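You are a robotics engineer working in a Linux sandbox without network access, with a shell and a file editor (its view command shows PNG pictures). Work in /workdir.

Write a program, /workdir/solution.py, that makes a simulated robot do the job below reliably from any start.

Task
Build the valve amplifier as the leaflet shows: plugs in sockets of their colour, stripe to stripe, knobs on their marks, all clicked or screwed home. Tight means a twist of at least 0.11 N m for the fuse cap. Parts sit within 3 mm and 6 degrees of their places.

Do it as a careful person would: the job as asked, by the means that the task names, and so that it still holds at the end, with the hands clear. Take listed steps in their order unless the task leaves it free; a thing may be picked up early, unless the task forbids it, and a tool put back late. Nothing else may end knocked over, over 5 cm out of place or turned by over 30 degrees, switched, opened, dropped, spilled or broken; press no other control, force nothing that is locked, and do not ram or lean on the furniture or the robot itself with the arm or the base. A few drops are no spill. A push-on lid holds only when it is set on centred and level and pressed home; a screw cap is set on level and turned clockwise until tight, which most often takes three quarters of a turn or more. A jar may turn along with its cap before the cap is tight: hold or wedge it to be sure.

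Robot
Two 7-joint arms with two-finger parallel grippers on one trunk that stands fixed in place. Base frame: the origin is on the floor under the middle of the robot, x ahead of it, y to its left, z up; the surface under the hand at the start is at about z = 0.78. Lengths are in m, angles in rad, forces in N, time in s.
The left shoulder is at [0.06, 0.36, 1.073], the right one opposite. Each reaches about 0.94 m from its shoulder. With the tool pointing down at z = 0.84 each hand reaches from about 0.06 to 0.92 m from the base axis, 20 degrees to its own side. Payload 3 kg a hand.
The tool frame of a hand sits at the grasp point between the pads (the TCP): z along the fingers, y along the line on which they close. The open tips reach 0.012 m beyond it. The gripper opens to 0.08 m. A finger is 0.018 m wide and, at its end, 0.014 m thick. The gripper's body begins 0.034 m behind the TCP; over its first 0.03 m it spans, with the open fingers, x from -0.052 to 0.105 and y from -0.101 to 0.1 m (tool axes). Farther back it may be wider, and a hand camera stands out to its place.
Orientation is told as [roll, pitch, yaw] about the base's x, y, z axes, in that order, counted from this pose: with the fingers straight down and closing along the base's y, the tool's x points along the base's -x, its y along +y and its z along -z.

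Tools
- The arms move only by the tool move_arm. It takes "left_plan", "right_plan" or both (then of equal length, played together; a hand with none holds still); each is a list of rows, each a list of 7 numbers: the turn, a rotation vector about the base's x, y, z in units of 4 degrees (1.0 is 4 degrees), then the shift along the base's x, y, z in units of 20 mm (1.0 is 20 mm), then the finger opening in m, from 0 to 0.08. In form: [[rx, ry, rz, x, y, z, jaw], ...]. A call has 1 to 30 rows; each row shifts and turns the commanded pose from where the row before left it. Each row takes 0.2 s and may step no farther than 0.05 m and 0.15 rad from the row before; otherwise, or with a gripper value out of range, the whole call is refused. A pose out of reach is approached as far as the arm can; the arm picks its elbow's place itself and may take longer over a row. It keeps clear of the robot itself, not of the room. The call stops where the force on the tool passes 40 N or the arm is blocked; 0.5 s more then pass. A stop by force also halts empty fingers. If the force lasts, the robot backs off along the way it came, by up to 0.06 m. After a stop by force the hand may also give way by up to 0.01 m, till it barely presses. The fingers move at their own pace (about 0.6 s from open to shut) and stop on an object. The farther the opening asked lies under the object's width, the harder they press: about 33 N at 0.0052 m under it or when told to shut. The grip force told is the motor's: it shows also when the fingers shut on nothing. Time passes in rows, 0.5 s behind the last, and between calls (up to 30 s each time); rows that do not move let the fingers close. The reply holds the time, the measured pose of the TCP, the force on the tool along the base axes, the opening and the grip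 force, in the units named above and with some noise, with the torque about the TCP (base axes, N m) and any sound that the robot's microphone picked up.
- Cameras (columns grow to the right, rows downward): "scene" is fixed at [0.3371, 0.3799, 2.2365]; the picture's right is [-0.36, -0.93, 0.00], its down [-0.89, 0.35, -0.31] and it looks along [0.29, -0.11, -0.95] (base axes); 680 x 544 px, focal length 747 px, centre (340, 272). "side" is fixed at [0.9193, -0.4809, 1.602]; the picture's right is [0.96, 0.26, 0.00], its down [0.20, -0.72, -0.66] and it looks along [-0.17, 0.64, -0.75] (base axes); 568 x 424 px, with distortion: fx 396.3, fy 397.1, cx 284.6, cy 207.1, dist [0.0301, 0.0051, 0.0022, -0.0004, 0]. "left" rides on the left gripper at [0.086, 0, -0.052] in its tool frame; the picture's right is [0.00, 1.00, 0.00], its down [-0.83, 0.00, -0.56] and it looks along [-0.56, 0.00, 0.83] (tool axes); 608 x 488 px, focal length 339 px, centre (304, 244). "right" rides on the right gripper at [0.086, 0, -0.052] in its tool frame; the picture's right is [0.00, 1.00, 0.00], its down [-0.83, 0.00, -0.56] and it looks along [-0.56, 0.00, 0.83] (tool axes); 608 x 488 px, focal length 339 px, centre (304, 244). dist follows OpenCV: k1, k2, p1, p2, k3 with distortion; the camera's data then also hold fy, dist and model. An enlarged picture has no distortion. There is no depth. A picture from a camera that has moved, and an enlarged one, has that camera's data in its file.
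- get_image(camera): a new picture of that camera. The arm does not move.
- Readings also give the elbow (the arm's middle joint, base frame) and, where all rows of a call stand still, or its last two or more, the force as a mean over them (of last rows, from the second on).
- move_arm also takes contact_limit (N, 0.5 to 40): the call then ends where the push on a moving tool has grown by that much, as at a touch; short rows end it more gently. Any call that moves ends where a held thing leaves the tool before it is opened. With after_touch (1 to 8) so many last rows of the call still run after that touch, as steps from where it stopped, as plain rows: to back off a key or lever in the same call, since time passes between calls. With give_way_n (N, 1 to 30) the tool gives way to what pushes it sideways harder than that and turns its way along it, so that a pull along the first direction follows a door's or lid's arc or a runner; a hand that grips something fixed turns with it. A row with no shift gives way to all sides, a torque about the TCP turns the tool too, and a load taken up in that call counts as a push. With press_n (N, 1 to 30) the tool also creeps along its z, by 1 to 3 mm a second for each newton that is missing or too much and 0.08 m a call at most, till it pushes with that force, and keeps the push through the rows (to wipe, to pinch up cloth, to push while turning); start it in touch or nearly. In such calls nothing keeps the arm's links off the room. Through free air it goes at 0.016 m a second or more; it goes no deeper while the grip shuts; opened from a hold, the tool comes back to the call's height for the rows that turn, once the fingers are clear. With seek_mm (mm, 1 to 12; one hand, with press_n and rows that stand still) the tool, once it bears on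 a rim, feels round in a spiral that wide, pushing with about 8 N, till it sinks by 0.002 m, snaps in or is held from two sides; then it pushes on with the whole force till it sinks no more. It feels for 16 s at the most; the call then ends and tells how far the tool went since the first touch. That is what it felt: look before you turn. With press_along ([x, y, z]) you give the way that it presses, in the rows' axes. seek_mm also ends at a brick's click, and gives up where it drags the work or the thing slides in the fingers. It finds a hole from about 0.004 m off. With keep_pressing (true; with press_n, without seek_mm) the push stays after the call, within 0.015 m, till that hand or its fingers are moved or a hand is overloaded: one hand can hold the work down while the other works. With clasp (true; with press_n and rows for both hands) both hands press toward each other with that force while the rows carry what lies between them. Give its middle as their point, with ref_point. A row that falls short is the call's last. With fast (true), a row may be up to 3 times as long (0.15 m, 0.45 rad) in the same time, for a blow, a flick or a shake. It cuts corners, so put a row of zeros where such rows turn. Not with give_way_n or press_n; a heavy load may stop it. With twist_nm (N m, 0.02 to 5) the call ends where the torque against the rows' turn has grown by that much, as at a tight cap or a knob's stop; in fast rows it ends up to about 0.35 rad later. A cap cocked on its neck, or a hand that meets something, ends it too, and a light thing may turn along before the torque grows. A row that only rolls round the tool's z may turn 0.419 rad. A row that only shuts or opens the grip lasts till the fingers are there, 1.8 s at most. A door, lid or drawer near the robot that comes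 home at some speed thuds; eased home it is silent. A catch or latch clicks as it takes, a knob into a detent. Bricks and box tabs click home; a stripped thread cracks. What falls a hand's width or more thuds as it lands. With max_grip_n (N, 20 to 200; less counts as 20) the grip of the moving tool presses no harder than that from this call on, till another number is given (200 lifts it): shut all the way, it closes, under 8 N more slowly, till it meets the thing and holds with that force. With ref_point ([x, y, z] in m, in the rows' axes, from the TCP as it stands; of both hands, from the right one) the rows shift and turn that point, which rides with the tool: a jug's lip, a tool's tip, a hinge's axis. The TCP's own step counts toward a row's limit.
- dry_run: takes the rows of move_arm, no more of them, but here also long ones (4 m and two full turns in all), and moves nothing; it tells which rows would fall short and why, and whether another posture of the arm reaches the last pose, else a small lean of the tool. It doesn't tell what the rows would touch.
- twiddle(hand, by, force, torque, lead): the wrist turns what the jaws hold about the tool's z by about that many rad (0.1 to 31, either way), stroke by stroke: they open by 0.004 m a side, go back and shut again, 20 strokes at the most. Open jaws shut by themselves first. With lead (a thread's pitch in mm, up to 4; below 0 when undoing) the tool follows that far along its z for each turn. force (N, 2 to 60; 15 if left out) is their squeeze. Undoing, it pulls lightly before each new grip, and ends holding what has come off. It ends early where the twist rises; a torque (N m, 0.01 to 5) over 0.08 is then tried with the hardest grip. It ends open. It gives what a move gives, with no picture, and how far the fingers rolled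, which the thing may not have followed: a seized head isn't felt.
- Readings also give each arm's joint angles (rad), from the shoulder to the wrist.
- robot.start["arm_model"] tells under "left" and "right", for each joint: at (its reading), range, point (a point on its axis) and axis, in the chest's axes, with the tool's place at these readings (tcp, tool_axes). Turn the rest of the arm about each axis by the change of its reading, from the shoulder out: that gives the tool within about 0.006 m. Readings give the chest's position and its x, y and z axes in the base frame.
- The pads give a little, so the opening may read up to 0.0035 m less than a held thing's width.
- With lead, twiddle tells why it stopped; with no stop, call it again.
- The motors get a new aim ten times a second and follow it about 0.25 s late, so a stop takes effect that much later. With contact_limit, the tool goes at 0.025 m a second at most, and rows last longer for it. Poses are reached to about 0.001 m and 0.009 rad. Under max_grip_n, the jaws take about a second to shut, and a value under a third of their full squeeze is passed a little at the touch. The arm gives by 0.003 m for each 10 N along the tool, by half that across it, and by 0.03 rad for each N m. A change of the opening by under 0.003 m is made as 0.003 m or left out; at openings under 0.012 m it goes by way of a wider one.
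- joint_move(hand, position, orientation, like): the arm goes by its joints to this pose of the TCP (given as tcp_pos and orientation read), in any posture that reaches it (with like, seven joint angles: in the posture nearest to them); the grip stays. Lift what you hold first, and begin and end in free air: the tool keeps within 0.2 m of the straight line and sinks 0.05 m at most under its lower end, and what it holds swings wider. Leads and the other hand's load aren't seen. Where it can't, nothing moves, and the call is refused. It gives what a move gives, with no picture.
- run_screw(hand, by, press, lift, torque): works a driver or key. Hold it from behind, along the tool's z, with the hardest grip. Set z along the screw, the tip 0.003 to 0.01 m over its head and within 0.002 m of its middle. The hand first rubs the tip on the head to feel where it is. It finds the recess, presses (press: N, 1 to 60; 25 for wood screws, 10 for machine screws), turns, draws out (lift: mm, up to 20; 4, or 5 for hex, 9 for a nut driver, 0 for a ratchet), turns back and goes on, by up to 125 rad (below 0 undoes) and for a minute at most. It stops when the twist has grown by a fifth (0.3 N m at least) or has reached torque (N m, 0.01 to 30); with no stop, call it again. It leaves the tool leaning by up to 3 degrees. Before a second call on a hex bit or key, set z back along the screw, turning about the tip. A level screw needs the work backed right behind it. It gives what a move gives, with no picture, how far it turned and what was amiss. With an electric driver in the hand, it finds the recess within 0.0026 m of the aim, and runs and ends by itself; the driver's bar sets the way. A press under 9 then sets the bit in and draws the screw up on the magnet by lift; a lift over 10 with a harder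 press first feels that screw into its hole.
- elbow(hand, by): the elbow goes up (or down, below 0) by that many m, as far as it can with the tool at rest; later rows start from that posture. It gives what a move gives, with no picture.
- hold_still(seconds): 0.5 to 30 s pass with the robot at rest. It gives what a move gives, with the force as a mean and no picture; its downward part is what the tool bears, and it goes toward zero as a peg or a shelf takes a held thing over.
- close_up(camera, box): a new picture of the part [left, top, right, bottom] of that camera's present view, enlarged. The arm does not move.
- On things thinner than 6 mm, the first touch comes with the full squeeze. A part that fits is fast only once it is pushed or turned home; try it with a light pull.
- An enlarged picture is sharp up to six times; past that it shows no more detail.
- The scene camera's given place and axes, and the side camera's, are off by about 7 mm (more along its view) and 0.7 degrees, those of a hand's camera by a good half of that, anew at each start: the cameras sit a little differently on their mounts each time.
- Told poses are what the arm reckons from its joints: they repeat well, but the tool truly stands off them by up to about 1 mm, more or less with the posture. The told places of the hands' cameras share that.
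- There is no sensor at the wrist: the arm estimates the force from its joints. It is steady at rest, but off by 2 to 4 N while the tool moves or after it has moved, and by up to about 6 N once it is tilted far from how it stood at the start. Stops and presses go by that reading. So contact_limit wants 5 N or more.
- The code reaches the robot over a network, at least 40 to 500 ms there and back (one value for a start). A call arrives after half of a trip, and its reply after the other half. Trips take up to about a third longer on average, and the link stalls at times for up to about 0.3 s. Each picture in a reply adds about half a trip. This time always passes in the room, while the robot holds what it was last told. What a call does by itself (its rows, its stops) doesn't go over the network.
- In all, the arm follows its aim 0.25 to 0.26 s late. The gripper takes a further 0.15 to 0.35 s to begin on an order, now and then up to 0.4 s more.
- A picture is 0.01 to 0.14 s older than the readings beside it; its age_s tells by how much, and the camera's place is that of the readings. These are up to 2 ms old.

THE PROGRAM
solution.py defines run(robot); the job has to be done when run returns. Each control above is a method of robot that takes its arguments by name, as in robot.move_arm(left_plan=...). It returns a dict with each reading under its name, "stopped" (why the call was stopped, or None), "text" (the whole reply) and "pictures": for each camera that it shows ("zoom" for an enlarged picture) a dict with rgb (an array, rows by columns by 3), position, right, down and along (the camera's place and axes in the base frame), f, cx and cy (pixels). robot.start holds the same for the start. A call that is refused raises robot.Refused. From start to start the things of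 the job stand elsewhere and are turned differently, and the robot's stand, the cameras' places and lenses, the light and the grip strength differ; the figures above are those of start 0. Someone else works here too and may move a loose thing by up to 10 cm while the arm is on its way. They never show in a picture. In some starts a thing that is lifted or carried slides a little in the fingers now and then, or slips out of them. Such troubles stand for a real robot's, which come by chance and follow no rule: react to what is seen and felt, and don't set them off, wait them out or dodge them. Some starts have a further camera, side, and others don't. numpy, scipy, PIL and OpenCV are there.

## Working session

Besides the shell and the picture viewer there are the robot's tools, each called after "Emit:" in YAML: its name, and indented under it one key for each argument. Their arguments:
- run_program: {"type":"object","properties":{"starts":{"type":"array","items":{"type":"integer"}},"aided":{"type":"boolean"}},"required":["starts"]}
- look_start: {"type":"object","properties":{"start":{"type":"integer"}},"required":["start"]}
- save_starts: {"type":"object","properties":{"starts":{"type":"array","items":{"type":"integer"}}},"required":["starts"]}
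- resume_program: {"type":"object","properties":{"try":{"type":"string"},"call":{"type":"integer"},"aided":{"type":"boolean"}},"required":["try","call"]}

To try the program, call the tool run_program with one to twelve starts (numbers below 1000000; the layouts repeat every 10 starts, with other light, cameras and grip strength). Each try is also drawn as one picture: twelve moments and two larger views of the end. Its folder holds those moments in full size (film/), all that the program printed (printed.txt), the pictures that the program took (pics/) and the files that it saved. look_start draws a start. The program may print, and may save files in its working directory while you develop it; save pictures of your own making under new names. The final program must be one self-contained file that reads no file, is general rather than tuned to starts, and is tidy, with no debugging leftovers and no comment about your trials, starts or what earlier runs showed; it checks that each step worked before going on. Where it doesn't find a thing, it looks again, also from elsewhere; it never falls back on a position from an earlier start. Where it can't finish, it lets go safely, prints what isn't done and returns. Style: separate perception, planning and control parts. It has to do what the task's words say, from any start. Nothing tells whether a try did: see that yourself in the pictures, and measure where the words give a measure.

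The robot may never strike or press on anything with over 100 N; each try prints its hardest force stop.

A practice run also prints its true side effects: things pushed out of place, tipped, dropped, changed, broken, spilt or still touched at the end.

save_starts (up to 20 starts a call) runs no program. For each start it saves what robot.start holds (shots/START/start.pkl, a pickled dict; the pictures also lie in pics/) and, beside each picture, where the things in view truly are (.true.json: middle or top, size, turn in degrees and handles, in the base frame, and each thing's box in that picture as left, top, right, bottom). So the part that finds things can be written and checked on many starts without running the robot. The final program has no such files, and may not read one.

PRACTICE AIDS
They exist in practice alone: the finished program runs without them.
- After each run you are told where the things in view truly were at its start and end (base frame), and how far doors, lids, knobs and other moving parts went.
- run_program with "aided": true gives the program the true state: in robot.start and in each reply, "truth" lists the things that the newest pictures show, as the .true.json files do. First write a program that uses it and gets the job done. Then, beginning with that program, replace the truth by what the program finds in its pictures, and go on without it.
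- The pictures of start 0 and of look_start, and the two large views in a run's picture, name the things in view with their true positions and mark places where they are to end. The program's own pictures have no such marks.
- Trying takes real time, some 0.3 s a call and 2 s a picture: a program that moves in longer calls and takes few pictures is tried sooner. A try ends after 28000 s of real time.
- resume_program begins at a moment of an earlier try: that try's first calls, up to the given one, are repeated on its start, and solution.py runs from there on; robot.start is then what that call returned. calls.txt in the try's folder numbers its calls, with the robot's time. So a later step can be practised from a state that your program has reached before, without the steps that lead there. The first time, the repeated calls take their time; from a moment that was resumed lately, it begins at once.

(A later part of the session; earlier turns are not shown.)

```bash
cd /workdir && ls && wc -l src/*.py && cat src/28_measure.py
```

```text
dev
pics
runs
shots
solution.py
src
start0
   145 src/00_head.py
   255 src/10_kit.py
   150 src/20_view.py
   108 src/22_chassis.py
   314 src/24_fit.py
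   148 src/26_search.py
   105 src/28_measure.py
    91 src/30_reach.py
   222 src/32_space.py
   329 src/34_plan.py
    81 src/36_sight.py
   218 src/40_arm.py
   120 src/42_lookout.py
   191 src/44_fitter.py
    74 src/46_run.py
  2551 total
# ---- Measuring a part whose place is roughly known -----------------------------------

def squareness(part, eyes):
    """Up to 1, how squarely each eye faces a part's stripe, or else one of its ends."""
    toward = part.pose.inverse().apply(eyes) - part.kind.middle
    return -unit(toward * [1, 1, 0])[..., 0] if part.kind.plug else np.minimum(1.7 * abs(unit(toward)[..., 2]), 1)


def with_mark(part, views, space=None):
    """The part, turned so that its stripe or pointer is where the clearest view shows it."""
    best, most = part, 0
    for view in views:
        turn, contrast = read_mark(part.kind, part.pose, view, space)
        turned = replace(part, pose=part.pose @ Pose(R=rot_z(turn)))
        seen = squareness(turned, view.camera.p) if contrast > 0.6 else GLIMPSED
        if contrast > 0.3 and seen * min(contrast, 1) > most:
            best, most = replace(turned, mark_seen=seen), seen * min(contrast, 1)
    return best


def rechecked(part, view, space=None):
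    """A part whose mark is known, with that mark read again if the view faces it."""
    legible = part.kind.mark and part.standing and part.marked and squareness(part, view.camera.p) > LEGIBLE
    again = with_mark(replace(part, mark_seen=0), [view] if legible else [], space)
    return again if again.marked else part


def reversible(part):
    """Whether a part looks much the same end for end."""
    return part.kind in (COVER, SHIELD, FUSE_CAP) or part.kind is CAPACITOR and not part.standing


def right_way_up(part, views, space):
    """A reversible part, turned end for end if the views that face its ends say so."""
    reverse = end_for_end(part.pose, CAN if part.kind is CAPACITOR else part.kind.shape)
    evidence = sum(sign * top_likeness(part.kind, pose, view, space)
                   for sign, pose in ((1, part.pose), (-1, reverse))
                   for view in views if unit(view.camera.p - part.middle) @ pose.axis > 0.45)
    return replace(part, pose=reverse if evidence < -0.3 else part.pose, mark_seen=min(abs(evidence), 1))


def settled(part, views, space):
    """A part that stands nearly upright, set flat on what is under it if the views allow that."""
    kind = part.kind
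    upright = part.pose.turned(swing(part.pose.axis, UP), part.middle)
    drop = upright.p[2] - space.support(kind, upright.p)
    options = [(upright.raised(-drop), 0, 0.88)] * bool(abs(drop) < 7 * MM) + [(upright, 1 * MM, 0.96)]
    for pose, vertical, share in options:
        flat = fit_part(kind, pose, views, freedom(1 * MM, vertical, 0, 0.03), space)
        if flat.score > share * part.score:
            return flat
    return part


def measure(part, views, space):
    """The part as several close views show it."""
    kind, doubt = part.kind, max(part.doubt, SIGHTED)
    spread = freedom(doubt, 2 * MM, 0.04 if part.standing and doubt == SIGHTED else 15 * doubt, 25 * doubt)
    found = fit_likeliest(kind, lookalikes(kind, part.pose, doubt > SIGHTED), views, spread, space)
    if kind in (COVER, KNOB, JEWEL, FUSE_CAP):
        spread = freedom(2 * MM, 2 * MM, *((0.03, 0.03) if kind is COVER else (0.05, 0.25)))
        tumbled = fit_likeliest(kind, tumbles(kind, found.pose), views, spread, space)
        found = tumbled if tumbled.score > 1.06 * found.score else found
    found = settled(found, views, space) if found.pose.lean < 5 * DEG else found
    if reversible(found):
        return right_way_up(found, views, space)
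    if kind.plug and found.standing:
        seen_side = np.sum([unit(found.pose.inverse().apply(view.camera.p)) for view in views], axis=0)
        found = replace(found, pose=found.pose @ Pose(R=rot_z(bearing(seen_side))))    # a stripe not seen is at the back
    return with_mark(found, views, space) if kind.mark and found.standing else found


def coincide(found, part):
    """Whether a part was found at its pose, well within what the task allows."""
    offset, symmetry = part.pose.inverse() @ found.pose, part.kind.symmetry
    turn_known = part.standing and (found.marked or not part.kind.mark)
    askew = abs(wrap(symmetry * offset.yaw)) / max(symmetry, 1) if turn_known else 0
    return np.linalg.norm(found.middle - part.middle) < 2.8 * MM and max(offset.lean, askew) < 4.5 * DEG


def confirms(view, part, space):
    """Whether a view agrees that a part is at its pose, or at least shows too little of that place to deny it."""
    edges, _ = part.kind.shape.outline(part.pose.inverse().apply(view.camera.p), 3 * MM)
    if view.shows(part.pose.apply(edges), space).mean() < 0.3:
        return True
    pose, outline = fit_outline(part.kind, part.pose, [view], freedom(1 * MM, 0.3 * MM, 0.005, 0.02), space)
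    colour = max(colour_score(part.kind, pose, [view], space), 0.15)    # a glossy face may mirror a light
    fitted = replace(part, pose=pose)
    found = rechecked(fitted, view, space)
    unread = part.seat is not None and part.kind.mark and found is fitted
    return np.sqrt(outline * colour) > 0.25 and not unread and coincide(found, part)


def measure_held(part, view):
    """A part in the hand as that hand's camera shows it. It can only slide and swivel between the pads."""
    def spread(slide, swivel):
        turns = view.tool.R * [0.01, swivel, 0.01]
        shifts = np.cross(turns.T, part.middle - view.tool.apply(PAD_AHEAD * UP)).T
        return np.block([[view.tool.R * [slide, 0.3 * MM, slide], shifts], [np.zeros((3, 3)), turns]])

    firm, slid = (fit_part(part.kind, part.pose, [view], spread(*doubts)) for doubts in ((0.8 * MM, 0.02), (5 * MM, 0.15)))
    found = slid if slid.score > 1.15 * firm.score else firm
    return rechecked(replace(found, mark_seen=part.mark_seen), view)
```

```bash
cd /workdir && cat src/24_fit.py src/26_search.py
```

```text
# ---- Fitting a part's outline to the edges in some views -----------------------------

VIEW_ERROR = 0.5 * MM       # how far one view may be off against the others


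@dataclass
class Edges:
    """Points of an outline and, across each, the offsets and strengths of the nearest edges."""
    points: np.ndarray
    normals: np.ndarray
    weights: np.ndarray
    offsets: np.ndarray
    strengths: np.ndarray

    @staticmethod
    def joined(several):
        return Edges(*(np.concatenate(column) for column in zip(*(vars(some).values() for some in several))))


def strongest(points, normals, weights, ticks, response, strength):
    before, at, after = response[:, :-2], response[:, 1:-1], response[:, 2:]
    strengths = (at > before) * (at >= after) * strength[:, 1:-1]
    offsets = ticks[1:-1] + (ticks[1] - ticks[0]) * peak_offset(before, at, after)
    best = np.argsort(-strengths, axis=1)[:, :4]
    return Edges(points, normals, weights, *(np.take_along_axis(a, best, axis=1) for a in (offsets, strengths)))


def find_edges(view, kind, pose, reach, space):
    """Sharp changes of tone near the part's edges."""
    eye, pixel = view.camera.p, view.pixel_size(pose.p)
    points, tangents = kind.shape.outline(pose.inverse().apply(eye), np.clip(kind.shape.radius / 5, 2 * MM, 4 * MM))
    seen = view.shows(pose.apply(points), space)
    points, tangents = pose.apply(points[seen]), tangents[seen] @ pose.R.T
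    rays = unit(points - eye)
    across = np.cross(rays, tangents)
    normals, step = unit(across), max(0.15 * MM, 0.6 * pixel)
    ticks = np.arange(-round(reach / step) - 4, round(reach / step) + 5) * step
    beside = np.linspace(-1, 1, 5)[:, None, None] * max(1 * MM, 1.8 * pixel) * np.cross(normals, rays)
    profiles = view.sample(view.tones, (points + beside)[:, :, None] + ticks[:, None] * normals[:, None]).mean(axis=0)
    contrast = np.linalg.norm(ndimage.gaussian_filter1d(profiles, 1.2, axis=1, order=1), axis=2)
    noise = 0.006 + 0.75 * (np.quantile(contrast, 0.3) if contrast.size else 0)
    strength = np.maximum(contrast - noise, 0) / (contrast + noise)
    return strongest(points, normals, np.linalg.norm(across, axis=1), ticks, contrast, strength)


def looks_of(kind, pose):
    """A lying shield mirrors the ceiling all along; one that stands shows only its upper rim."""
    if kind is SHIELD and pose.lean > 30 * DEG:
        return [("metal", SHIELD_FOOT if pose.lean > 150 * DEG else kind.shape)]
    return kind.looks


def unhidden(view, kind, pose, solid, points, space):
    """Which points of one of a part's coloured solids the view shows."""
    seen, back = view.shows(points, space), pose.inverse()
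    for other in [other for _, other in looks_of(kind, pose)] + [CAN_TOP] * (kind is CAPACITOR):
        if other is not solid:
            seen &= exposed(other, back.apply(points), back.apply(view.camera.p))
    return seen


def silhouette(view, solid, pose):
    """Points round a convex solid as the view shows it, and the directions that lead out of it."""
    corners = pose.apply(solid.hull)
    corners = corners[cv2.convexHull(view.project(corners).astype(np.float32), returnPoints=False)[:, 0]]
    sides = np.roll(corners, -1, axis=0) - corners
    across = np.cross(unit(corners - view.camera.p), sides)
    marks = np.concatenate([[0], np.cumsum(np.linalg.norm(across, axis=1))])
    places = np.interp(inner_ticks(0, marks[-1], 4 * MM), marks, np.arange(len(marks)))
    side = places.astype(int)
    points = corners[side] + (places - side)[:, None] * sides[side]
    return points, unit(across[side]) * np.sign(dot(across[side], points - corners.mean(axis=0)))[:, None]


def find_borders(view, kind, pose, reach, space):
    """Where the colours of the part's materials end, near their silhouettes."""
    ticks, found = np.arange(-reach - 6 * MM, reach + 6 * MM, 1 * MM), []
    for material, solid in looks_of(kind, pose):
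        points, normals = silhouette(view, solid, pose)
        seen = unhidden(view, kind, pose, solid, points, space)
        points, normals = points[seen], normals[seen]
        profiles = view.sample(view.likeness(material), points[:, None] + ticks[:, None] * normals[:, None]) / 255
        drop = np.maximum(-6 * ndimage.gaussian_filter1d(profiles, 2.4, axis=1, order=1), 0)
        found.append(strongest(points, normals, np.ones(len(points)), ticks, drop, drop))
    return Edges.joined(found)


def snap_to_edges(slopes, edges, starts, pull, widths):
    """Moves each start to where the outline lies on the most edges, and returns the best one.

    The unknowns are in units of their expected errors and drawn toward pull; slopes tells how
    far each one moves each point across the outline. Also returns each point's support.
    """
    slopes, offsets, strengths, x = (a.astype(np.float32) for a in (slopes, edges.offsets, edges.strengths, starts))
    for width in widths:
        kernel = strengths * np.exp(-0.5 * np.minimum(((offsets - (x @ slopes.T)[..., None]) / width) ** 2, 30))
        support, targets = kernel.max(axis=2), offsets[np.arange(len(offsets)), kernel.argmax(axis=2)]
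        weighted = slopes.T * (0.5 * support * edges.weights / width ** 2)[:, None]
        x = np.linalg.solve(weighted @ slopes + np.eye(len(pull)), weighted @ targets[..., None] + pull[:, None])[..., 0]
        x = x.astype(np.float32)
    best = np.argmax(support @ edges.weights - ((x - pull) ** 2).sum(axis=1))
    return x[best].astype(float), support[best]


def fit_outline(kind, pose, views, spread, space=None):
    """The pose near this one at which the part fits the views best, and the share of its outline found.

    The columns of spread are the expected errors, each a shift and a turn about the part's middle.
    """
    random, count = np.random.default_rng(0), spread.shape[1]
    doubt = max(np.linalg.norm(spread[:3], axis=0).max(), 0.7 * kind.size * np.linalg.norm(spread[3:], axis=0).max())
    fine = max(0.25 * MM, 0.55 * np.median([view.pixel_size(pose.p) for view in views]))
    stages = [(find_borders, 3 * doubt, 2 * MM, 30), (find_borders, 8 * MM, 1.5 * MM, 8)] if doubt > 4.5 * MM else []
    stages += [(find_edges, np.clip(2.5 * doubt, 3 * MM, 7 * MM), fine, 50), (find_edges, 2.5 * MM, fine, 10),
               (find_edges, 2 * MM, fine, 1)]
    moved, score = np.zeros(count), 0.0
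    for find, reach, width, tries in stages:
        found = [find(view, kind, pose, reach, space) for view in views]
        edges, middle = Edges.joined(found), pose.apply(kind.middle)
        if len(edges.points) < 12:
            score = 0.0
            continue
        slopes = np.hstack([edges.normals, np.cross(edges.points - middle, edges.normals)]) @ spread
        slips = block_diag(*[some.normals @ view.camera.R[:, :2] for some, view in zip(found, views)])
        pull = np.concatenate([-moved, np.zeros(slips.shape[1])])
        starts = random.normal(size=(tries, len(pull))) * np.linspace(0, 0.5 * reach / doubt, tries)[:, None]
        widths = np.geomspace(max(reach / 5, 2 * width), width, 5).repeat(2)
        x, support = snap_to_edges(np.hstack([slopes, VIEW_ERROR * slips]), edges, starts, pull, widths.tolist())
        change = spread @ x[:count]
        pose, moved = pose.turned(change[3:], middle).shifted(change[:3]), moved + x[:count]
        score = support @ edges.weights / (edges.weights.sum() + 5)
    return pose, score


def colour_merit(likenesses, strictness):
    """From pairs of the likeness inside and round a part, one pair for each of its materials."""
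    contrasts = [np.maximum(inside * (inside - strictness * around), 0.04 * inside) for inside, around in likenesses]
    return np.prod(contrasts, axis=0) ** (1 / len(contrasts))


@cache
def core_points(solid):
    """Points well inside a solid; a hollow one is too thin to keep off its skin."""
    points = np.random.default_rng(0).uniform(solid.hull.min(axis=0), solid.hull.max(axis=0), (1500, 3))
    return points[solid.holds(points, 0 if solid.hollow else -1.5 * MM)][:80]


def colour_score(kind, pose, views, space=None):
    """From 0 to 1, how well the colours in and round the part's silhouettes suit it.

    Shadows look black and the deck looks like glass, so these count for less round a part.
    """
    likenesses = []
    for material, solid in looks_of(kind, pose):
        inside, around = [], []
        for view in views:
            points, normals = silhouette(view, solid, pose)
            for values, some in ((inside, pose.apply(core_points(solid))), (around, points + 4 * MM * normals)):
                values.extend(view.sample(view.likeness(material), some)[unhidden(view, kind, pose, solid, some, space)])
        if len(inside) > 8:
            inside, around = (np.sum(values) / 255 / (len(values) + 5) for values in (inside, around))
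            likenesses.append((inside, around * (0.4 if material in ("black", "glass") else 1)))
        elif len(views) > 1:
            return 0.0
    return colour_merit(likenesses, 1.5) if likenesses else 0.0


def spigot_score(pose, views, space):
    """How blue it is where a capacitor's spigot would stick out."""
    points = np.array([(x, y, -6) for x in (-2, 0, 2) for y in (-2, 0, 2)]) * MM
    values = []
    for view in views:
        seen = exposed(CAN, points, pose.inverse().apply(view.camera.p)) & view.shows(pose.apply(points), space)
        values.extend(view.sample(view.likeness("blue"), pose.apply(points))[seen] / 255)
    return np.sum(values) / (len(values) + 3)


def end_for_end(pose, solid):
    return pose @ Pose((solid.bottom + solid.top) * UP, rot_y(np.pi))


def lookalikes(kind, pose, rough):
    """The pose and others in which the part looks much the same."""
    if kind is COVER:
        return [pose @ Pose(R=rot_z(turn * DEG)) for turn in ((0, 45, 90, 135) if rough else (0, 90))]
    if kind is CAPACITOR and pose.lean > 30 * DEG:
        return [pose, end_for_end(pose, CAN)]
    return [pose]


def tumbles(kind, pose):
    """The ways in which a part about as high as it is wide may rest with its middle at the same place."""
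    if kind is COVER:
        faces = [np.eye(3), rot_y(np.pi), *rot_z(np.arange(4) * np.pi / 2) @ rot_y(np.pi / 2)]
        axes = [pose.R @ face @ rot_z(turn) for face in faces for turn in (0, np.pi / 2)]
    else:
        axes = [np.eye(3), rot_y(np.pi), *rot_z(np.arange(8) * np.pi / 4) @ rot_y(np.pi / 2)]
    return [Pose(pose.apply(kind.middle), R) @ Pose(-kind.middle) for R in axes]


def fit_part(kind, pose, views, spread, space=None):
    pose, outline = fit_outline(kind, pose, views, spread, space)
    if kind is CAPACITOR:
        outline *= 0.9 + 0.25 * spigot_score(pose, views, space)
    colour = colour_score(kind, pose, views, space)
    if kind is COVER:       # its flat faces may mirror a light, and nothing else has its shape
        colour = max(colour, outline - 0.3)
    return Part(kind, pose, np.sqrt(outline * colour))


def fit_likeliest(kind, poses, views, spread, space):
    return max((fit_part(kind, pose, views, spread, space) for pose in poses), key=lambda part: part.score)


def freedom(level, vertical, lean, turn):
    return np.diag([level, level, vertical, lean, lean, turn])


def registered(kind, pose, view, space):
    """The pose, shifted across the line of sight to where this one view has the part."""
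    return fit_outline(kind, pose, [view], np.vstack([view.camera.R[:, :2], np.zeros((3, 2))]) * MM, space)[0]


def rim_relief(pose, view, space):
    """How much the tone varies across the rim at a shield's top. Its true top is ridged, its foot is flat."""
    radii, outward = np.arange(16.5, 19.1, 0.125) * MM, heading(np.arange(360) * DEG)
    points = registered(SHIELD, pose, view, space).apply(outward[:, None] * radii[:, None] + SHIELD.shape.top * UP)
    tones = ndimage.uniform_filter1d(view.sample(view.tones[..., 0], points), 9, axis=0, mode="wrap")
    ranges = np.ptp(np.lib.stride_tricks.sliding_window_view(tones, 10, axis=1), axis=2).min(axis=1)
    return np.median([0, *ranges[view.shows(points[:, len(radii) // 2], space)]])


def face_blueness(pose, view, space):
    """How blue the face at a capacitor's top is. Its true top is bare metal."""
    points = pose.apply(np.concatenate([r * MM * heading(np.arange(20) * 18 * DEG) for r in (3, 7, 11)]) + CAN.top * UP)
    colours = view.sample(cv2.blur(view.rgb, (5, 5)), points[view.shows(points, space)]) / view.white
    return np.median([0.1, *shade(colours)[:, 2]])


def face_depth(pose, view, space):
    """How much darker it is just inside the rim at a cover's top than on that rim. Its true top is closed."""
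    pose, outward = registered(COVER, pose, view, space), heading(np.arange(48) * 7.5 * DEG)
    rim = outward / np.max(abs(outward[:, :2]) / (COVER_BOX.high[:2] - 3 * MM), axis=1)[:, None] + COVER_BOX.top * UP
    inside, on = (view.sample(view.tones[..., 0], pose.apply(rim + side * 1.6 * MM * outward)) for side in (-1, 1))
    return np.median([0, *abs(on - inside)[view.shows(pose.apply(rim), space)]])


def ribbing(pose, view, space):
    """How much more ribbed the upper half of a fuse cap looks than the lower one. Its true ribs are at the top."""
    pose = registered(FUSE_CAP, pose, view, space)
    outward = heading(bearing(pose.inverse().apply(view.camera.p)) + np.arange(-55, 56) * DEG)
    roughness = []
    for middle in (15, 5):
        points = pose.apply(12.5 * MM * outward + np.linspace(middle - 3, middle + 3, 25)[:, None, None] * MM * UP)
        tones = view.sample(view.tones[..., 0], points).mean(axis=0)
        ripples = abs(tones - ndimage.median_filter(tones, 13))[view.shows(points[12], space)]
        roughness.append(np.sum(ripples) / (len(ripples) + 1) + 0.002)
    return np.log(roughness[0] / roughness[1])


def top_likeness(kind, pose, view, space):
    """Toward 2 if what the pose takes for a part's top looks like it, toward -2 if it looks like the foot."""
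    if kind is SHIELD:
        return np.clip((rim_relief(pose, view, space) - 0.032) / 0.015, -1, 2)
    if kind is COVER:
        return np.clip((0.17 - face_depth(pose, view, space)) / 0.15, -2, 1)
    if kind is FUSE_CAP:
        return np.clip(1.5 * ribbing(pose, view, space), -2, 2)
    return np.clip((0.1 - face_blueness(pose, view, space)) / 0.25, -2, 2)


def read_mark(kind, pose, view, space=None):
    """How far a stripe or pointer is turned from where the pose has it, and how clearly it shows."""
    pose = registered(kind, pose, view, space)
    turns = np.arange(-180, 180) * DEG
    z, r = np.linspace(*kind.mark.ends, 9).T[:, :, None]
    brightness = kind.mark.contrast * np.log((cv2.blur(view.rgb, (3, 3)) / view.white).min(axis=2) + 10).astype(np.float32)

    def strip(offset):
        outward = heading(turns + kind.mark.bearing + offset / r)
        points = pose.apply(r[..., None] * outward + z[..., None] * UP)
        seen = view.shows(points[4], space)
        if kind.plug:
            seen &= outward[4] @ unit(pose.inverse().apply(view.camera.p) * [1, 1, 0]) > 0.35
        return np.where(seen, view.sample(brightness, points), np.nan)

    middle = np.mean([strip(offset) for offset in np.linspace(-0.4, 0.4, 5) * kind.mark.width], axis=0)
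    beside = np.maximum(*[strip(side * (kind.mark.width / 2 + 1.5 * MM)) for side in (-1, 1)])
    response = np.nan_to_num(np.sort(middle - beside, axis=0)[3])
    peak = np.argmax(response)
    near = np.arange(-12, 13)
    weights = np.maximum(response[(peak + near) % 360] - response[peak] / 2, 0) + 1e-9
    turn = turns[peak] + np.average(near, weights=weights) * DEG
    if kind.mark is POINTER:
        turn += pointer_skew(pose @ Pose(R=rot_z(turn)), view, brightness)
    return turn, response[peak]


def pointer_skew(pose, view, darkness):
    """The angle of a pointer's edges to the x axis of the pose. It does not depend on where the knob's middle is."""
    step = 0.05 * MM
    along, across = np.arange(4 * MM, 9.6 * MM, 4 * step), np.arange(-2.5 * MM, 2.5 * MM, step)
    points = grid(across, along, POINTER.ends[:1, 0])[:, [1, 0, 2]]
    patch = view.sample(darkness, pose.apply(points)).reshape(len(along), -1)
    slopes = ndimage.gaussian_filter1d(np.exp(-patch), 2.5, axis=1, order=1)
    near, far = np.triu_indices(len(along), len(along) // 2)
    skews = []
    for side in (-1, 1):
        weights = np.maximum(side * slopes - 0.5 * np.max(side * slopes, axis=1, keepdims=True), 1e-9)
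        edge = weights @ across / weights.sum(axis=1)
        skews.extend((edge[far] - edge[near]) / (along[far] - along[near]))
    return np.arctan(np.median(skews))


# ---- Searching the bench for parts by their colours ----------------------------------

LATTICE = np.array([2, 2, 4]) * MM


def probes(kind, pose):
    """For each of a part's materials, lattice points that should show it and others round them that should not."""
    reach = np.ceil((kind.size + 10 * MM) / LATTICE).astype(int)
    cells = grid(*[np.arange(-n, n + 1) for n in reach])
    points = (cells + np.rint(pose.apply(kind.middle) / LATTICE)) * LATTICE
    points = np.random.default_rng(0).permutation(points)
    local = pose.inverse().apply(points)
    for material, solid in looks_of(kind, pose):
        inside = points[solid.holds(local, 0 if solid.hollow else -2 * MM)]
        half = max(3 * MM, pose.axis[2] * (solid.top - solid.bottom) / 2)
        level = abs(points[:, 2] - pose.apply(UP * (solid.bottom + solid.top) / 2)[2]) < half
        around = solid.holds(local[level], 8 * MM) & ~solid.holds(local[level], 3 * MM)
        yield material, inside[:40], points[level][around][:40]


def lying_pose(kind, yaw):
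    """A part on its side, with its middle over the origin."""
    return Pose(kind.width / 2 * UP, rot_z(yaw) @ rot_y(np.pi / 2)) @ Pose(-kind.middle)


def resting_poses(kind, on_deck):
    """Ways in which a part may rest with its middle over the origin, which is on the deck or else on the mat."""
    floors = (0.0,) if on_deck else (0.0, -MAT_THICKNESS)
    if kind is RING:
        return [Pose()]
    if kind is COVER:
        return [Pose(z * UP, rot_z(yaw)) for z in floors for yaw in np.arange(0, 180, 10) * DEG]
    standing = [Pose(z * UP) for z in ((RING_HEIGHT,) if kind.plug else floors)]
    yaws = np.arange(0, 360, 10) if kind.plug else np.arange(0, 180, 15) if kind is SHIELD else []
    return standing + [lying_pose(kind, yaw * DEG).raised(z) for z in floors for yaw in yaws]


@cache
def templates(kind, standing, on_deck):
    poses = [pose for pose in resting_poses(kind, on_deck) if Part(kind, pose).standing == standing]
    return [(pose, list(probes(kind, pose))) for pose in poses]


class ColourField:
    """How well, by all the views together, each lattice point over the bench shows each material."""

    def __init__(self, views, chassis, parts, on_deck):
        self.frame, self.on_deck = chassis.raised(0 if on_deck else MAT.top), on_deck
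        self.low, high = np.array([(-0.19, -0.25), (0.18, 0.25)] if on_deck else [(-0.30, -0.76), (0.28, 0.76)])
        self.shape = np.rint((high - self.low) / LATTICE[:2]).astype(int)
        known = [(shape, chassis @ Pose(place)) for shape, place in CHASSIS_SOLIDS if not on_deck or shape is not CHASSIS_BODY]
        known += [(part.kind.shape, part.pose) for part in parts]
        self.views = [(view, 1 - (view.fingers | view.covered(known, 1 * MM))) for view in views]
        self.coverages, self.images, self.layers = {}, {}, {}

    def _gather(self, images, level):
        total = np.zeros(self.shape, np.float32)
        corner = self.frame.apply([*self.low, level * LATTICE[2]])
        for (view, _), image in zip(self.views, images):
            lens = np.array([[view.focal, 0, view.centre[0]], [0, view.focal, view.centre[1]], [0, 0, 1]])
            plane = np.column_stack([self.frame.R[:, [1, 0]] * LATTICE[0], corner - view.camera.p])
            total += cv2.warpPerspective(image, lens @ view.camera.R.T @ plane, tuple(self.shape[::-1]),
                                         flags=cv2.INTER_LINEAR | cv2.WARP_INVERSE_MAP)
        return total

    def _layer(self, material, level):
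        if level not in self.coverages:
            self.coverages[level] = self._gather([255 * free for _, free in self.views], level) + 50
        if (material, level) not in self.layers:
            self.layers[material, level] = self._gather(self.images[material], level) / self.coverages[level]
        return self.layers[material, level]

    def _mean(self, material, points, border):
        total = np.zeros(self.shape - 2 * border, np.float32)
        for i, j, level in np.rint(points / LATTICE).astype(int) + [border, border, 0]:
            total += self._layer(material, level)[i:i + total.shape[0], j:j + total.shape[1]]
        return total / len(points)

    def candidates(self, kind, standing, count):
        """The poses at which the colours suit this kind of part best."""
        self.images = {material: [view.likeness(material) * free for view, free in self.views] for material, _ in kind.looks}
        self.layers = {}
        border = int((kind.size + 12 * MM) / LATTICE[0]) + 1
        best = np.zeros(self.shape - 2 * border, np.float32)
        which = np.zeros(best.shape, int)
        options = templates(kind, standing, self.on_deck)
        for index, (_, groups) in enumerate(options):
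            score = colour_merit([[self._mean(material, some, border) for some in both] for material, *both in groups], 0.7)
            which[score > best] = index
            best = np.maximum(best, score)
        peaks = np.argwhere((best == ndimage.maximum_filter(best, 13)) & (best > 0.12))
        return [self.frame @ options[which[i, j]][0].shifted([*self.low, 0] + LATTICE * [i + border, j + border, 0])
                for i, j in sorted(peaks, key=lambda peak: -best[tuple(peak)])[:count]]


def best_views(views, kind, pose, count, space=None):
    """The views that show a part best, from sides that differ."""
    points = pose.apply(kind.shape.hull[::3])
    shares = {view: view.shows(points, space).mean() for view in views}
    directions = {view: unit(view.camera.p - pose.p) for view in views if shares[view] > 0.35}

    def worth(view):
        novelty = min([0.5] + [np.linalg.norm(directions[view] - directions[other]) for other in chosen])
        return shares[view] * (novelty + 0.1) * np.sqrt(directions[view][2]) / (view.pixel_size(pose.p) + 1 * MM)

    chosen = []
    while len(chosen) < min(count, len(directions)):
        chosen.append(max((view for view in directions if view not in chosen), key=worth))
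    return chosen


def overlap(a, b):
    """Whether two parts claim the same room."""
    def inside(one, other):
        core = one.kind.middle + np.multiply.outer([0.3, 0.7], one.kind.shape.hull - one.kind.middle).reshape(-1, 3)
        return other.kind.shape.holds((other.pose.inverse() @ one.pose).apply(core)).mean()

    if {a.kind.plug, b.kind.plug} == {True, False} and RING in (a.kind, b.kind):
        return False
    return max(inside(a, b), inside(b, a)) > 0.2


def find_parts(views, chassis, wanted, earlier, known, space, on_deck):
    """What may be parts of the wanted kinds and numbers besides those known, the likeliest first."""
    colours, found = ColourField(views, chassis, known, on_deck), []
    for part in earlier:
        some = best_views(views, part.kind, part.pose, 4, space)
        if some:
            found.append(fit_part(part.kind, part.pose, some, freedom(2 * MM, 1 * MM, 0.02, 0.04), space))
    for kind, count in wanted.items():
        for standing in (True, False) if count else ():
            for pose in colours.candidates(kind, standing, count + 3):
                flat = looks_of(kind, pose)[0][1].hollow
                spread = freedom(2.5 * MM if flat else 7 * MM, 1.5 * MM if standing else 5 * MM, 0.04 if standing else 0.1, 0.15)
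                some = best_views(views, kind, pose, 4, space)
                options = lookalikes(kind, pose, rough=True)
                if on_deck and not standing and kind in (RECTIFIER, POWER, DRIVER):     # the deck has the colour of glass
                    options = [pose.turned(turn * DEG * UP, pose.apply(9 * MM * UP)) for turn in range(0, 360, 20)]
                if len(some) >= 2:
                    found.append(fit_likeliest(kind, options, some, spread, space))
    return sorted(found, key=credit, reverse=True)


def credit(part):
    """A small part also fits into a corner of a large one, and any pale patch is like a lying shield."""
    return part.score * (0.5 if part.kind.size < 18 * MM or part.kind is SHIELD and not part.standing else 1)
```

```bash
cd /workdir && cat src/42_lookout.py src/44_fitter.py src/46_run.py
```

```text
class Lookout:
    """Takes the pictures that keep the model of the bench true."""

    PLAUSIBLE, FOUND, SURE = 0.15, 0.33, 0.45       # grades of a part's score

    def __init__(self, robot, crew):
        self.robot, self.crew = robot, crew
        self.bench, self.surveys = Bench(self.find_chassis()), 0
        for hand in HANDS:
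            self.calibrate(hand)

    def find_chassis(self):
        def views():
            yield from (View(self.robot.start["pictures"][camera]) for camera in (*HANDS, "scene"))
            for arm in self.crew.arms.values():
                arm.line(arm.home, 30 * MM)
            yield View(self.robot.get_image(camera="scene")["pictures"]["scene"])
            for arm in self.crew.arms.values():
                for inward in (0.4, 0.7, 1.0):
                    arm.line(Pose(arm.home.p * [1.2, 1 - inward, 1], TOOL_DOWN), 30 * MM)
                    yield arm.picture()
                arm.line(arm.home, 30 * MM)

        for chassis in map(spot_chassis, views()):
            if chassis is not None:
                return chassis
        raise Setback("the chassis was not found")

    def calibrate(self, hand):
        """Finds how a hand's camera sits on its mount, and where its arm reckons the chassis to be."""
        bench, views = self.bench, []
        space = bench.space(floor=UNSEEN_HEIGHT)
        arm = self.crew.call(hand, space)
        for _ in self.visits(arm, space, calibration_tour(arm.reach, space, bench.chassis)):
            views.append(arm.picture())
        arm.mount_error, chassis, count = calibrate(views, bench.chassis, [4 * MM, 0.007, 30 * MM, 0.1])
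        if count < 3:
            raise Setback(f"the {hand} camera could not make out the chassis")
        arm.white = deck_colour(views, chassis)
        if hand == HANDS[0]:
            bench.chassis = chassis
        arm.frame = bench.chassis @ chassis.inverse()
        arm.aim = arm.frame @ arm.aim

    @staticmethod
    def visits(arm, space, tour):
        """Brings the hand to each pose of a tour that it can get to."""
        arm.jaw = FULL_OPENING
        for tool in tour:
            try:
                arm.travel(space, tool)
            except Setback:
                continue
            yield tool

    def survey(self):
        """Looks over the whole bench for the loose parts, from another side each time."""
        bench, views = self.bench, []
        slant = 0.35 * heading(2.4 * self.surveys) * (self.surveys > 0)
        self.surveys += 1
        space = bench.space(floor=UNSEEN_HEIGHT)
        for hand in reversed(HANDS):
            arm = self.crew.call(hand, space)
            views += [arm.picture() for _ in self.visits(arm, space, survey_tour(arm.reach, space, bench.chassis, slant))]
        before, unseen = bench.loose(*LEAFLET), [part for part in bench.built() if part.doubt > MEASURED]
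        bench.parts = [part for part in bench.parts if part not in before + unseen]
        wanted = {kind: bench.missing(kind) for kind in LEAFLET} | {RING: 9}
        for part in find_parts(views, bench.chassis, wanted, before, bench.built(), bench.space(), on_deck=False):
            self.admit(part)
        wanted = {kind: bench.missing(kind) for kind in LEAFLET}
        for part in find_parts(views, bench.chassis, wanted, [], bench.parts, bench.space(), on_deck=True):
            self.admit(part)
        for part in unseen:     # what could not be made out on its seat must be there if it is nowhere else
            if bench.missing(part.kind):
                bench.swap(None, replace(part, doubt=MEASURED))

    def admit(self, part):
        """Adds a find to the bench if it is missing there, after a close look if it is doubtful."""
        def welcome(part):
            lacking = part.kind is RING or self.bench.missing(part.kind)
            return lacking and not any(overlap(part, other) for other in self.bench.parts)

        if part.score < (self.FOUND if part.kind is RING else self.PLAUSIBLE) or not welcome(part):
            return
        if part.score < self.SURE or part.kind is SHIELD and not part.standing:
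            part = self.examine(replace(part, doubt=DISTURBED if part.score < self.FOUND else SIGHTED), floor=UNSEEN_HEIGHT)
        if part and welcome(part):
            self.bench.swap(None, part)
            if part.kind.plug and part.pose.lean < 10 * DEG and part.pose.p[2] < self.bench.chassis.p[2]:
                self.admit(Part(RING, Pose(part.pose.p - RING_HEIGHT * UP), self.SURE))

    def examine(self, part, hand=None, floor=0.0):
        """The part as close views show it, or None if they do not. A hand that is to take it also sees its way round."""
        arms, kind = self.crew.arms, part.kind
        space, surroundings = self.bench.space(floor=floor), self.bench.space(part)
        nearest = min(arms, key=lambda hand: level_distance(arms[hand].reach.shoulder, part.middle))
        arm, views, found = self.crew.call(hand or nearest, space), [], replace(part, score=0)
        tour = CloseTour(arm.reach, space, surroundings, part)
        for _ in self.visits(arm, space, (tour.next_pose(found, arm.joints[-1]) for _ in tour.tools[:6])):
            views.append(arm.picture(part.middle, kind.size + 2 * part.doubt + 9 * MM))
            if len(views) < 2:
                continue
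            found = measure(part, views, surroundings)
            if found.score < self.SURE:
                wider = measure(replace(part, doubt=SIGHTED if part.doubt > SIGHTED else DISTURBED), views, surroundings)
                found = wider if wider.score > 1.1 * found.score else found
            unread = hand and (reversible(found) or kind.mark and found.standing) and found.mark_seen < PLAIN
            if found.score < self.PLAUSIBLE or not unread and (found.score > self.SURE or len(views) > 2):
                break
        over_table = (space.frame @ found.pose).apply(kind.shape.hull)[:, 2].min() > MAT.bottom - 7 * MM
        return replace(found, doubt=MEASURED if hand else SIGHTED) if found.score > self.FOUND and over_table else None

    def verify(self, arm, part):
        """The part itself if pictures show it at its pose; else what they show of it near by, or None."""
        if confirms(arm.picture(part.middle, part.kind.size + 12 * MM), part, self.bench.space(part)):
            return part
        found = self.examine(part, arm.hand)
        return part if found and coincide(found, part) else found


class Fitter:
    """Carries out one move: takes the part, brings it over and sets it down or builds it in."""

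    PUSHES = (30, 33, 36)   # forces in newtons for the tries at a push fit
    GIVE = 0.3 * MM         # how far the arm yields to a newton
    TIGHT = 0.15            # the twist in newton metres that the fuse cap is given
    PITCH = 1.5             # of its thread, in millimetres

    def __init__(self, move, crew, planner, lookout):
        self.move, self.kind, self.planner, self.lookout, self.bench = move, move.part.kind, planner, lookout, planner.bench
        self.arm = crew.call(move.hand, self.bench.space())
        self.grip = move.grip

    def run(self):
        self.reach_down()
        if self.move.width:
            self.take()
            self.carry()
        else:
            self.push_along()

    def carry(self):
        try:
            self.bring()
            if self.move.seat is None:
                self.set_down(self.move.goal)
            else:
                self.build_in()
        except Setback:
            if self.holding:
                self.put_back()
            raise

    @property
    def holding(self):
        return self.arm.jaw == 0 and 0.6 * self.move.width < self.arm.width < self.move.width + 3 * MM

    @property
    def held(self):
        part = self.move.part
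        return Part(self.kind, self.arm.pose @ self.grip.inverse(), mark_seen=part.mark_seen * part.standing)

    @property
    def height(self):
        return self.held.pose.p[2] - self.move.goal.p[2]

    def require(self, condition, failure):
        if not condition:
            raise Setback(f"the {self.kind.name} {failure}")

    def verify(self, part, failure):
        seen = self.lookout.verify(self.arm, part)
        if seen is not part:
            self.bench.swap(part, seen or replace(part, doubt=DISTURBED))
            raise (Doubt if seen else Setback)(f"the {self.kind.name} {failure}")

    def hover(self):
        tool, space = self.move.part.pose @ self.grip, self.bench.space()
        self.arm.jaw = self.move.width and self.planner.opening(self.bench.space(self.move.part), self.move.width, tool)
        if not self.arm.is_at(self.arm.over(space, tool)):
            self.arm.travel(space, self.arm.over(space, tool))

    def reach_down(self):
        arm, tool = self.arm, self.move.part.pose @ self.grip
        self.hover()
        self.verify(self.move.part, "has moved")
        self.hover()
        if abs(arm.width - arm.jaw) > 3 * MM:
            arm.set_jaw(arm.jaw)
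        self.require(not arm.lower(tool, [(arm.aim.p[2] - tool.p[2]) * 0.6, 0]), "could not be reached")

    def unsettle(self, part, gap):
        """Notes that what lies near a part may have rolled."""
        for other in self.bench.neighbours(part, gap):
            if not other.standing:
                self.bench.swap(other, replace(other, doubt=DISTURBED))

    def push_along(self):
        arm, part, way = self.arm, self.move.part, self.move.goal.p - self.move.part.pose.p
        jammed = arm.line(arm.aim.shifted(way), 2 * MM, contact_limit=10)
        arm.line(arm.aim.shifted(-PUSH_GAP * unit(way)), 3 * MM)
        self.unsettle(self.bench.swap(part, replace(self.held, doubt=DISTURBED)), 40 * MM)
        arm.line(arm.over(self.bench.space(), arm.aim), 8 * MM)
        self.require(not jammed, "jammed when it was pushed")

    def take(self):
        self.arm.set_jaw(0)
        self.require(self.holding, "was not gripped")
        self.bench.swap(self.move.part, None)
        self.unsettle(self.move.part, 20 * MM)
        self.arm.load = self.kind, self.grip

    def bring(self):
        space = self.bench.space()
        self.arm.travel(space, self.arm.over(space, self.move.goal @ self.grip))

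    def align(self, goal):
        """Sees how the part sits in the fingers and holds it straight over the goal, if the hand has room for that."""
        arm, space = self.arm, self.bench.space()
        self.require(self.holding, "slipped out")
        arm.retake_aim()
        held = measure_held(self.held, arm.picture(self.held.middle, self.kind.size + 12 * MM))
        self.grip = held.pose.inverse() @ arm.pose
        arm.load = self.kind, self.grip
        tool = goal @ self.grip
        if not close_by(tool, goal @ self.move.grip) and not self.planner.has_room(space, self.move.width, tool):
            return False
        if not arm.is_at(arm.over(space, tool)):
            arm.line(arm.over(space, tool), 8 * MM)
        return True

    def put_back(self):
        space = self.bench.space()
        self.arm.travel(space, self.arm.over(space, self.move.part.pose @ self.move.grip))
        self.set_down(self.move.part.pose)

    def set_down(self, goal):
        straight = self.align(goal)
        tool = goal @ self.grip
        if not straight:
            tool = tool.turned(rotation_vector(goal.R @ self.move.grip.R @ tool.R.T), goal.p)
        self.arm.lower(tool, [13 * MM, -12 * MM], limit=7)
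        self.let_go(replace(self.held, doubt=SIGHTED if self.held.standing else DISTURBED))

    def let_go(self, part):
        """Opens the fingers and rises. A hand that is drawn aside as they open still clings to the part and tries again."""
        arm = self.arm
        arm.line(arm.pose, 5 * MM)
        opening = self.planner.opening(self.bench.space(), self.move.width, arm.pose)
        arm.set_jaw(opening)
        for _ in range(3):
            if not arm.is_at(arm.aim):
                arm.set_jaw(self.move.width + 2 * MM)
                arm.set_jaw(opening)
        arm.load = None
        self.bench.swap(None, part)
        arm.line(arm.over(self.bench.space(), arm.aim), 8 * MM)

    def build_in(self):
        self.enter()
        if self.kind.fastening == "snap":
            self.require(any(self.push_home(force) for force in self.PUSHES), "did not click home")
        elif self.kind.fastening == "screw":
            self.screw_home()
        part = replace(self.move.part, pose=self.move.goal, seat=self.move.seat)
        self.let_go(part)
        self.verify(part, "does not sit right")

    def enter(self):
        """Lowers the part into or onto its counterpart, trying round about if it comes to bear on the rim."""
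        arm, lead_in = self.arm, self.kind.lead_in
        entered = 3 * MM if self.kind.fastening == "rest" else lead_in - 3 * MM
        for offset in [*np.zeros((2, 3)), *heading(np.arange(5) * 144 * DEG) * 2 * MM]:
            self.require(self.align(self.move.goal), "has turned in the fingers")
            arm.heard = ""
            arm.lower((self.move.goal @ self.grip).shifted(offset), [lead_in + 10 * MM, lead_in + 3 * MM, -12 * MM], limit=10)
            self.require(self.holding, "slipped out")
            if self.height < entered or "snap" in arm.heard:
                return
            arm.line(arm.over(self.bench.space(), arm.aim), 8 * MM)
        self.require(False, "does not go in")

    def push_home(self, force):
        """Pushes till the part clicks or the force is reached. Where no click was heard, a light pull tells if it is fast."""
        arm = self.arm
        for _ in range(12):
            depth = np.clip((force - arm.force[2]) * self.GIVE, 2.5 * MM, 8 * MM)
            aside = np.clip(0.5 * self.GIVE * arm.force, -1 * MM, 1 * MM) * [1, 1, 0]
            if "snap" in arm.heard or arm.force[2] > force or arm.line(arm.aim.shifted(aside - depth * UP), 3 * MM):
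                break
        if "snap" in arm.heard:
            return True
        arm.line(arm.pose, 5 * MM)
        before = self.height
        arm.line(arm.aim.raised(3.5 * MM))
        return self.height < min(before + 1.2 * MM, 3 * MM)

    def screw_home(self):
        """Turns the cap in strokes short enough for the hand to clear its neighbours, till it is tight twice running."""
        arm, tight, turned = self.arm, 0, 0.0
        start, stroke = self.planner.stroke(arm.hand, self.bench.space(), self.kind, self.move.goal @ self.grip)
        top = arm.pose.p[2]
        while tight < 2:
            self.require(turned < 35, "does not come tight")
            sunk = min(turned / (2 * np.pi) * self.PITCH, 4.5) * MM
            arm.line(Pose([*start.p[:2], top - sunk], start.R))
            stopped = arm.order(arm.robot.twiddle, hand=arm.hand, by=stroke, force=15, torque=self.TIGHT, lead=self.PITCH)
            arm.aim, arm.jaw = arm.pose, arm.width
            tight, turned = tight + 1 if stopped and "torque asked" in stopped else 0, turned + stroke


class Builder:
    """Works through the leaflet."""

    TRIES = 12              # setbacks that one step of the leaflet may have

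    def __init__(self, robot):
        self.crew = Crew(robot)
        self.lookout = Lookout(robot, self.crew)
        self.bench = self.lookout.bench
        self.planner = Planner(self.bench, {hand: arm.reach for hand, arm in self.crew.arms.items()})

    @property
    def undone(self):
        return [kind for kind in LEAFLET if self.bench.free_seats(kind)]

    def build(self):
        """Builds in as much as it can, clears the hands and returns the kinds of part that are not done."""
        self.lookout.survey()
        for _ in 2 * LEAFLET:       # a step comes up again if one of its parts had to be taken out of the way
            if not self.undone or not self.do_step(self.undone[0]):
                break
        with suppress(Setback):
            self.crew.park(self.bench.space())
        return self.undone

    def do_step(self, kind):
        """Builds in all parts of a kind, going about it a little differently after each setback."""
        for attempt in range(self.TRIES):
            self.planner.whim = 0.2 * attempt
            try:
                self.fit_all(kind)
                return True
            except Setback as setback:
                print(f"Setback: {setback}.")
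                self.crew.free_hands()
                if not isinstance(setback, Doubt):
                    with suppress(Setback):
                        self.lookout.survey()
        return False

    def fit_all(self, kind):
        for _ in range(25):
            if not self.bench.free_seats(kind):
                return
            if not self.bench.loose(kind):
                raise Setback(f"a {kind.name} has not been found")
            Fitter(self.choose_move(kind), self.crew, self.planner, self.lookout).run()
        raise Setback(f"the {kind.name} gets no nearer to its seat")

    def choose_move(self, kind):
        """Plans a move, and plans again after a close look at the part that it takes."""
        for part in self.bench.loose(*LEAFLET):
            if part.doubt > SIGHTED:
                self.refresh(part)
        while True:
            move = self.planner.next_move(kind)
            if not move:
                raise Setback(f"no way was found to take a {kind.name}")
            if move.part.doubt <= MEASURED:
                return move
            self.refresh(move.part, move.hand)

    def refresh(self, part, hand=None):
        if not self.bench.swap(part, self.lookout.examine(part, hand)):
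            raise Setback(f"a {part.kind.name} is not where it was")


def run(robot):
    try:
        undone = Builder(robot).build()
    except Setback as setback:
        print(f"Setback: {setback}.")
        undone = LEAFLET
    print(f"Not done: {', '.join(kind.name for kind in undone)}." if undone else "The amplifier is built.")
```

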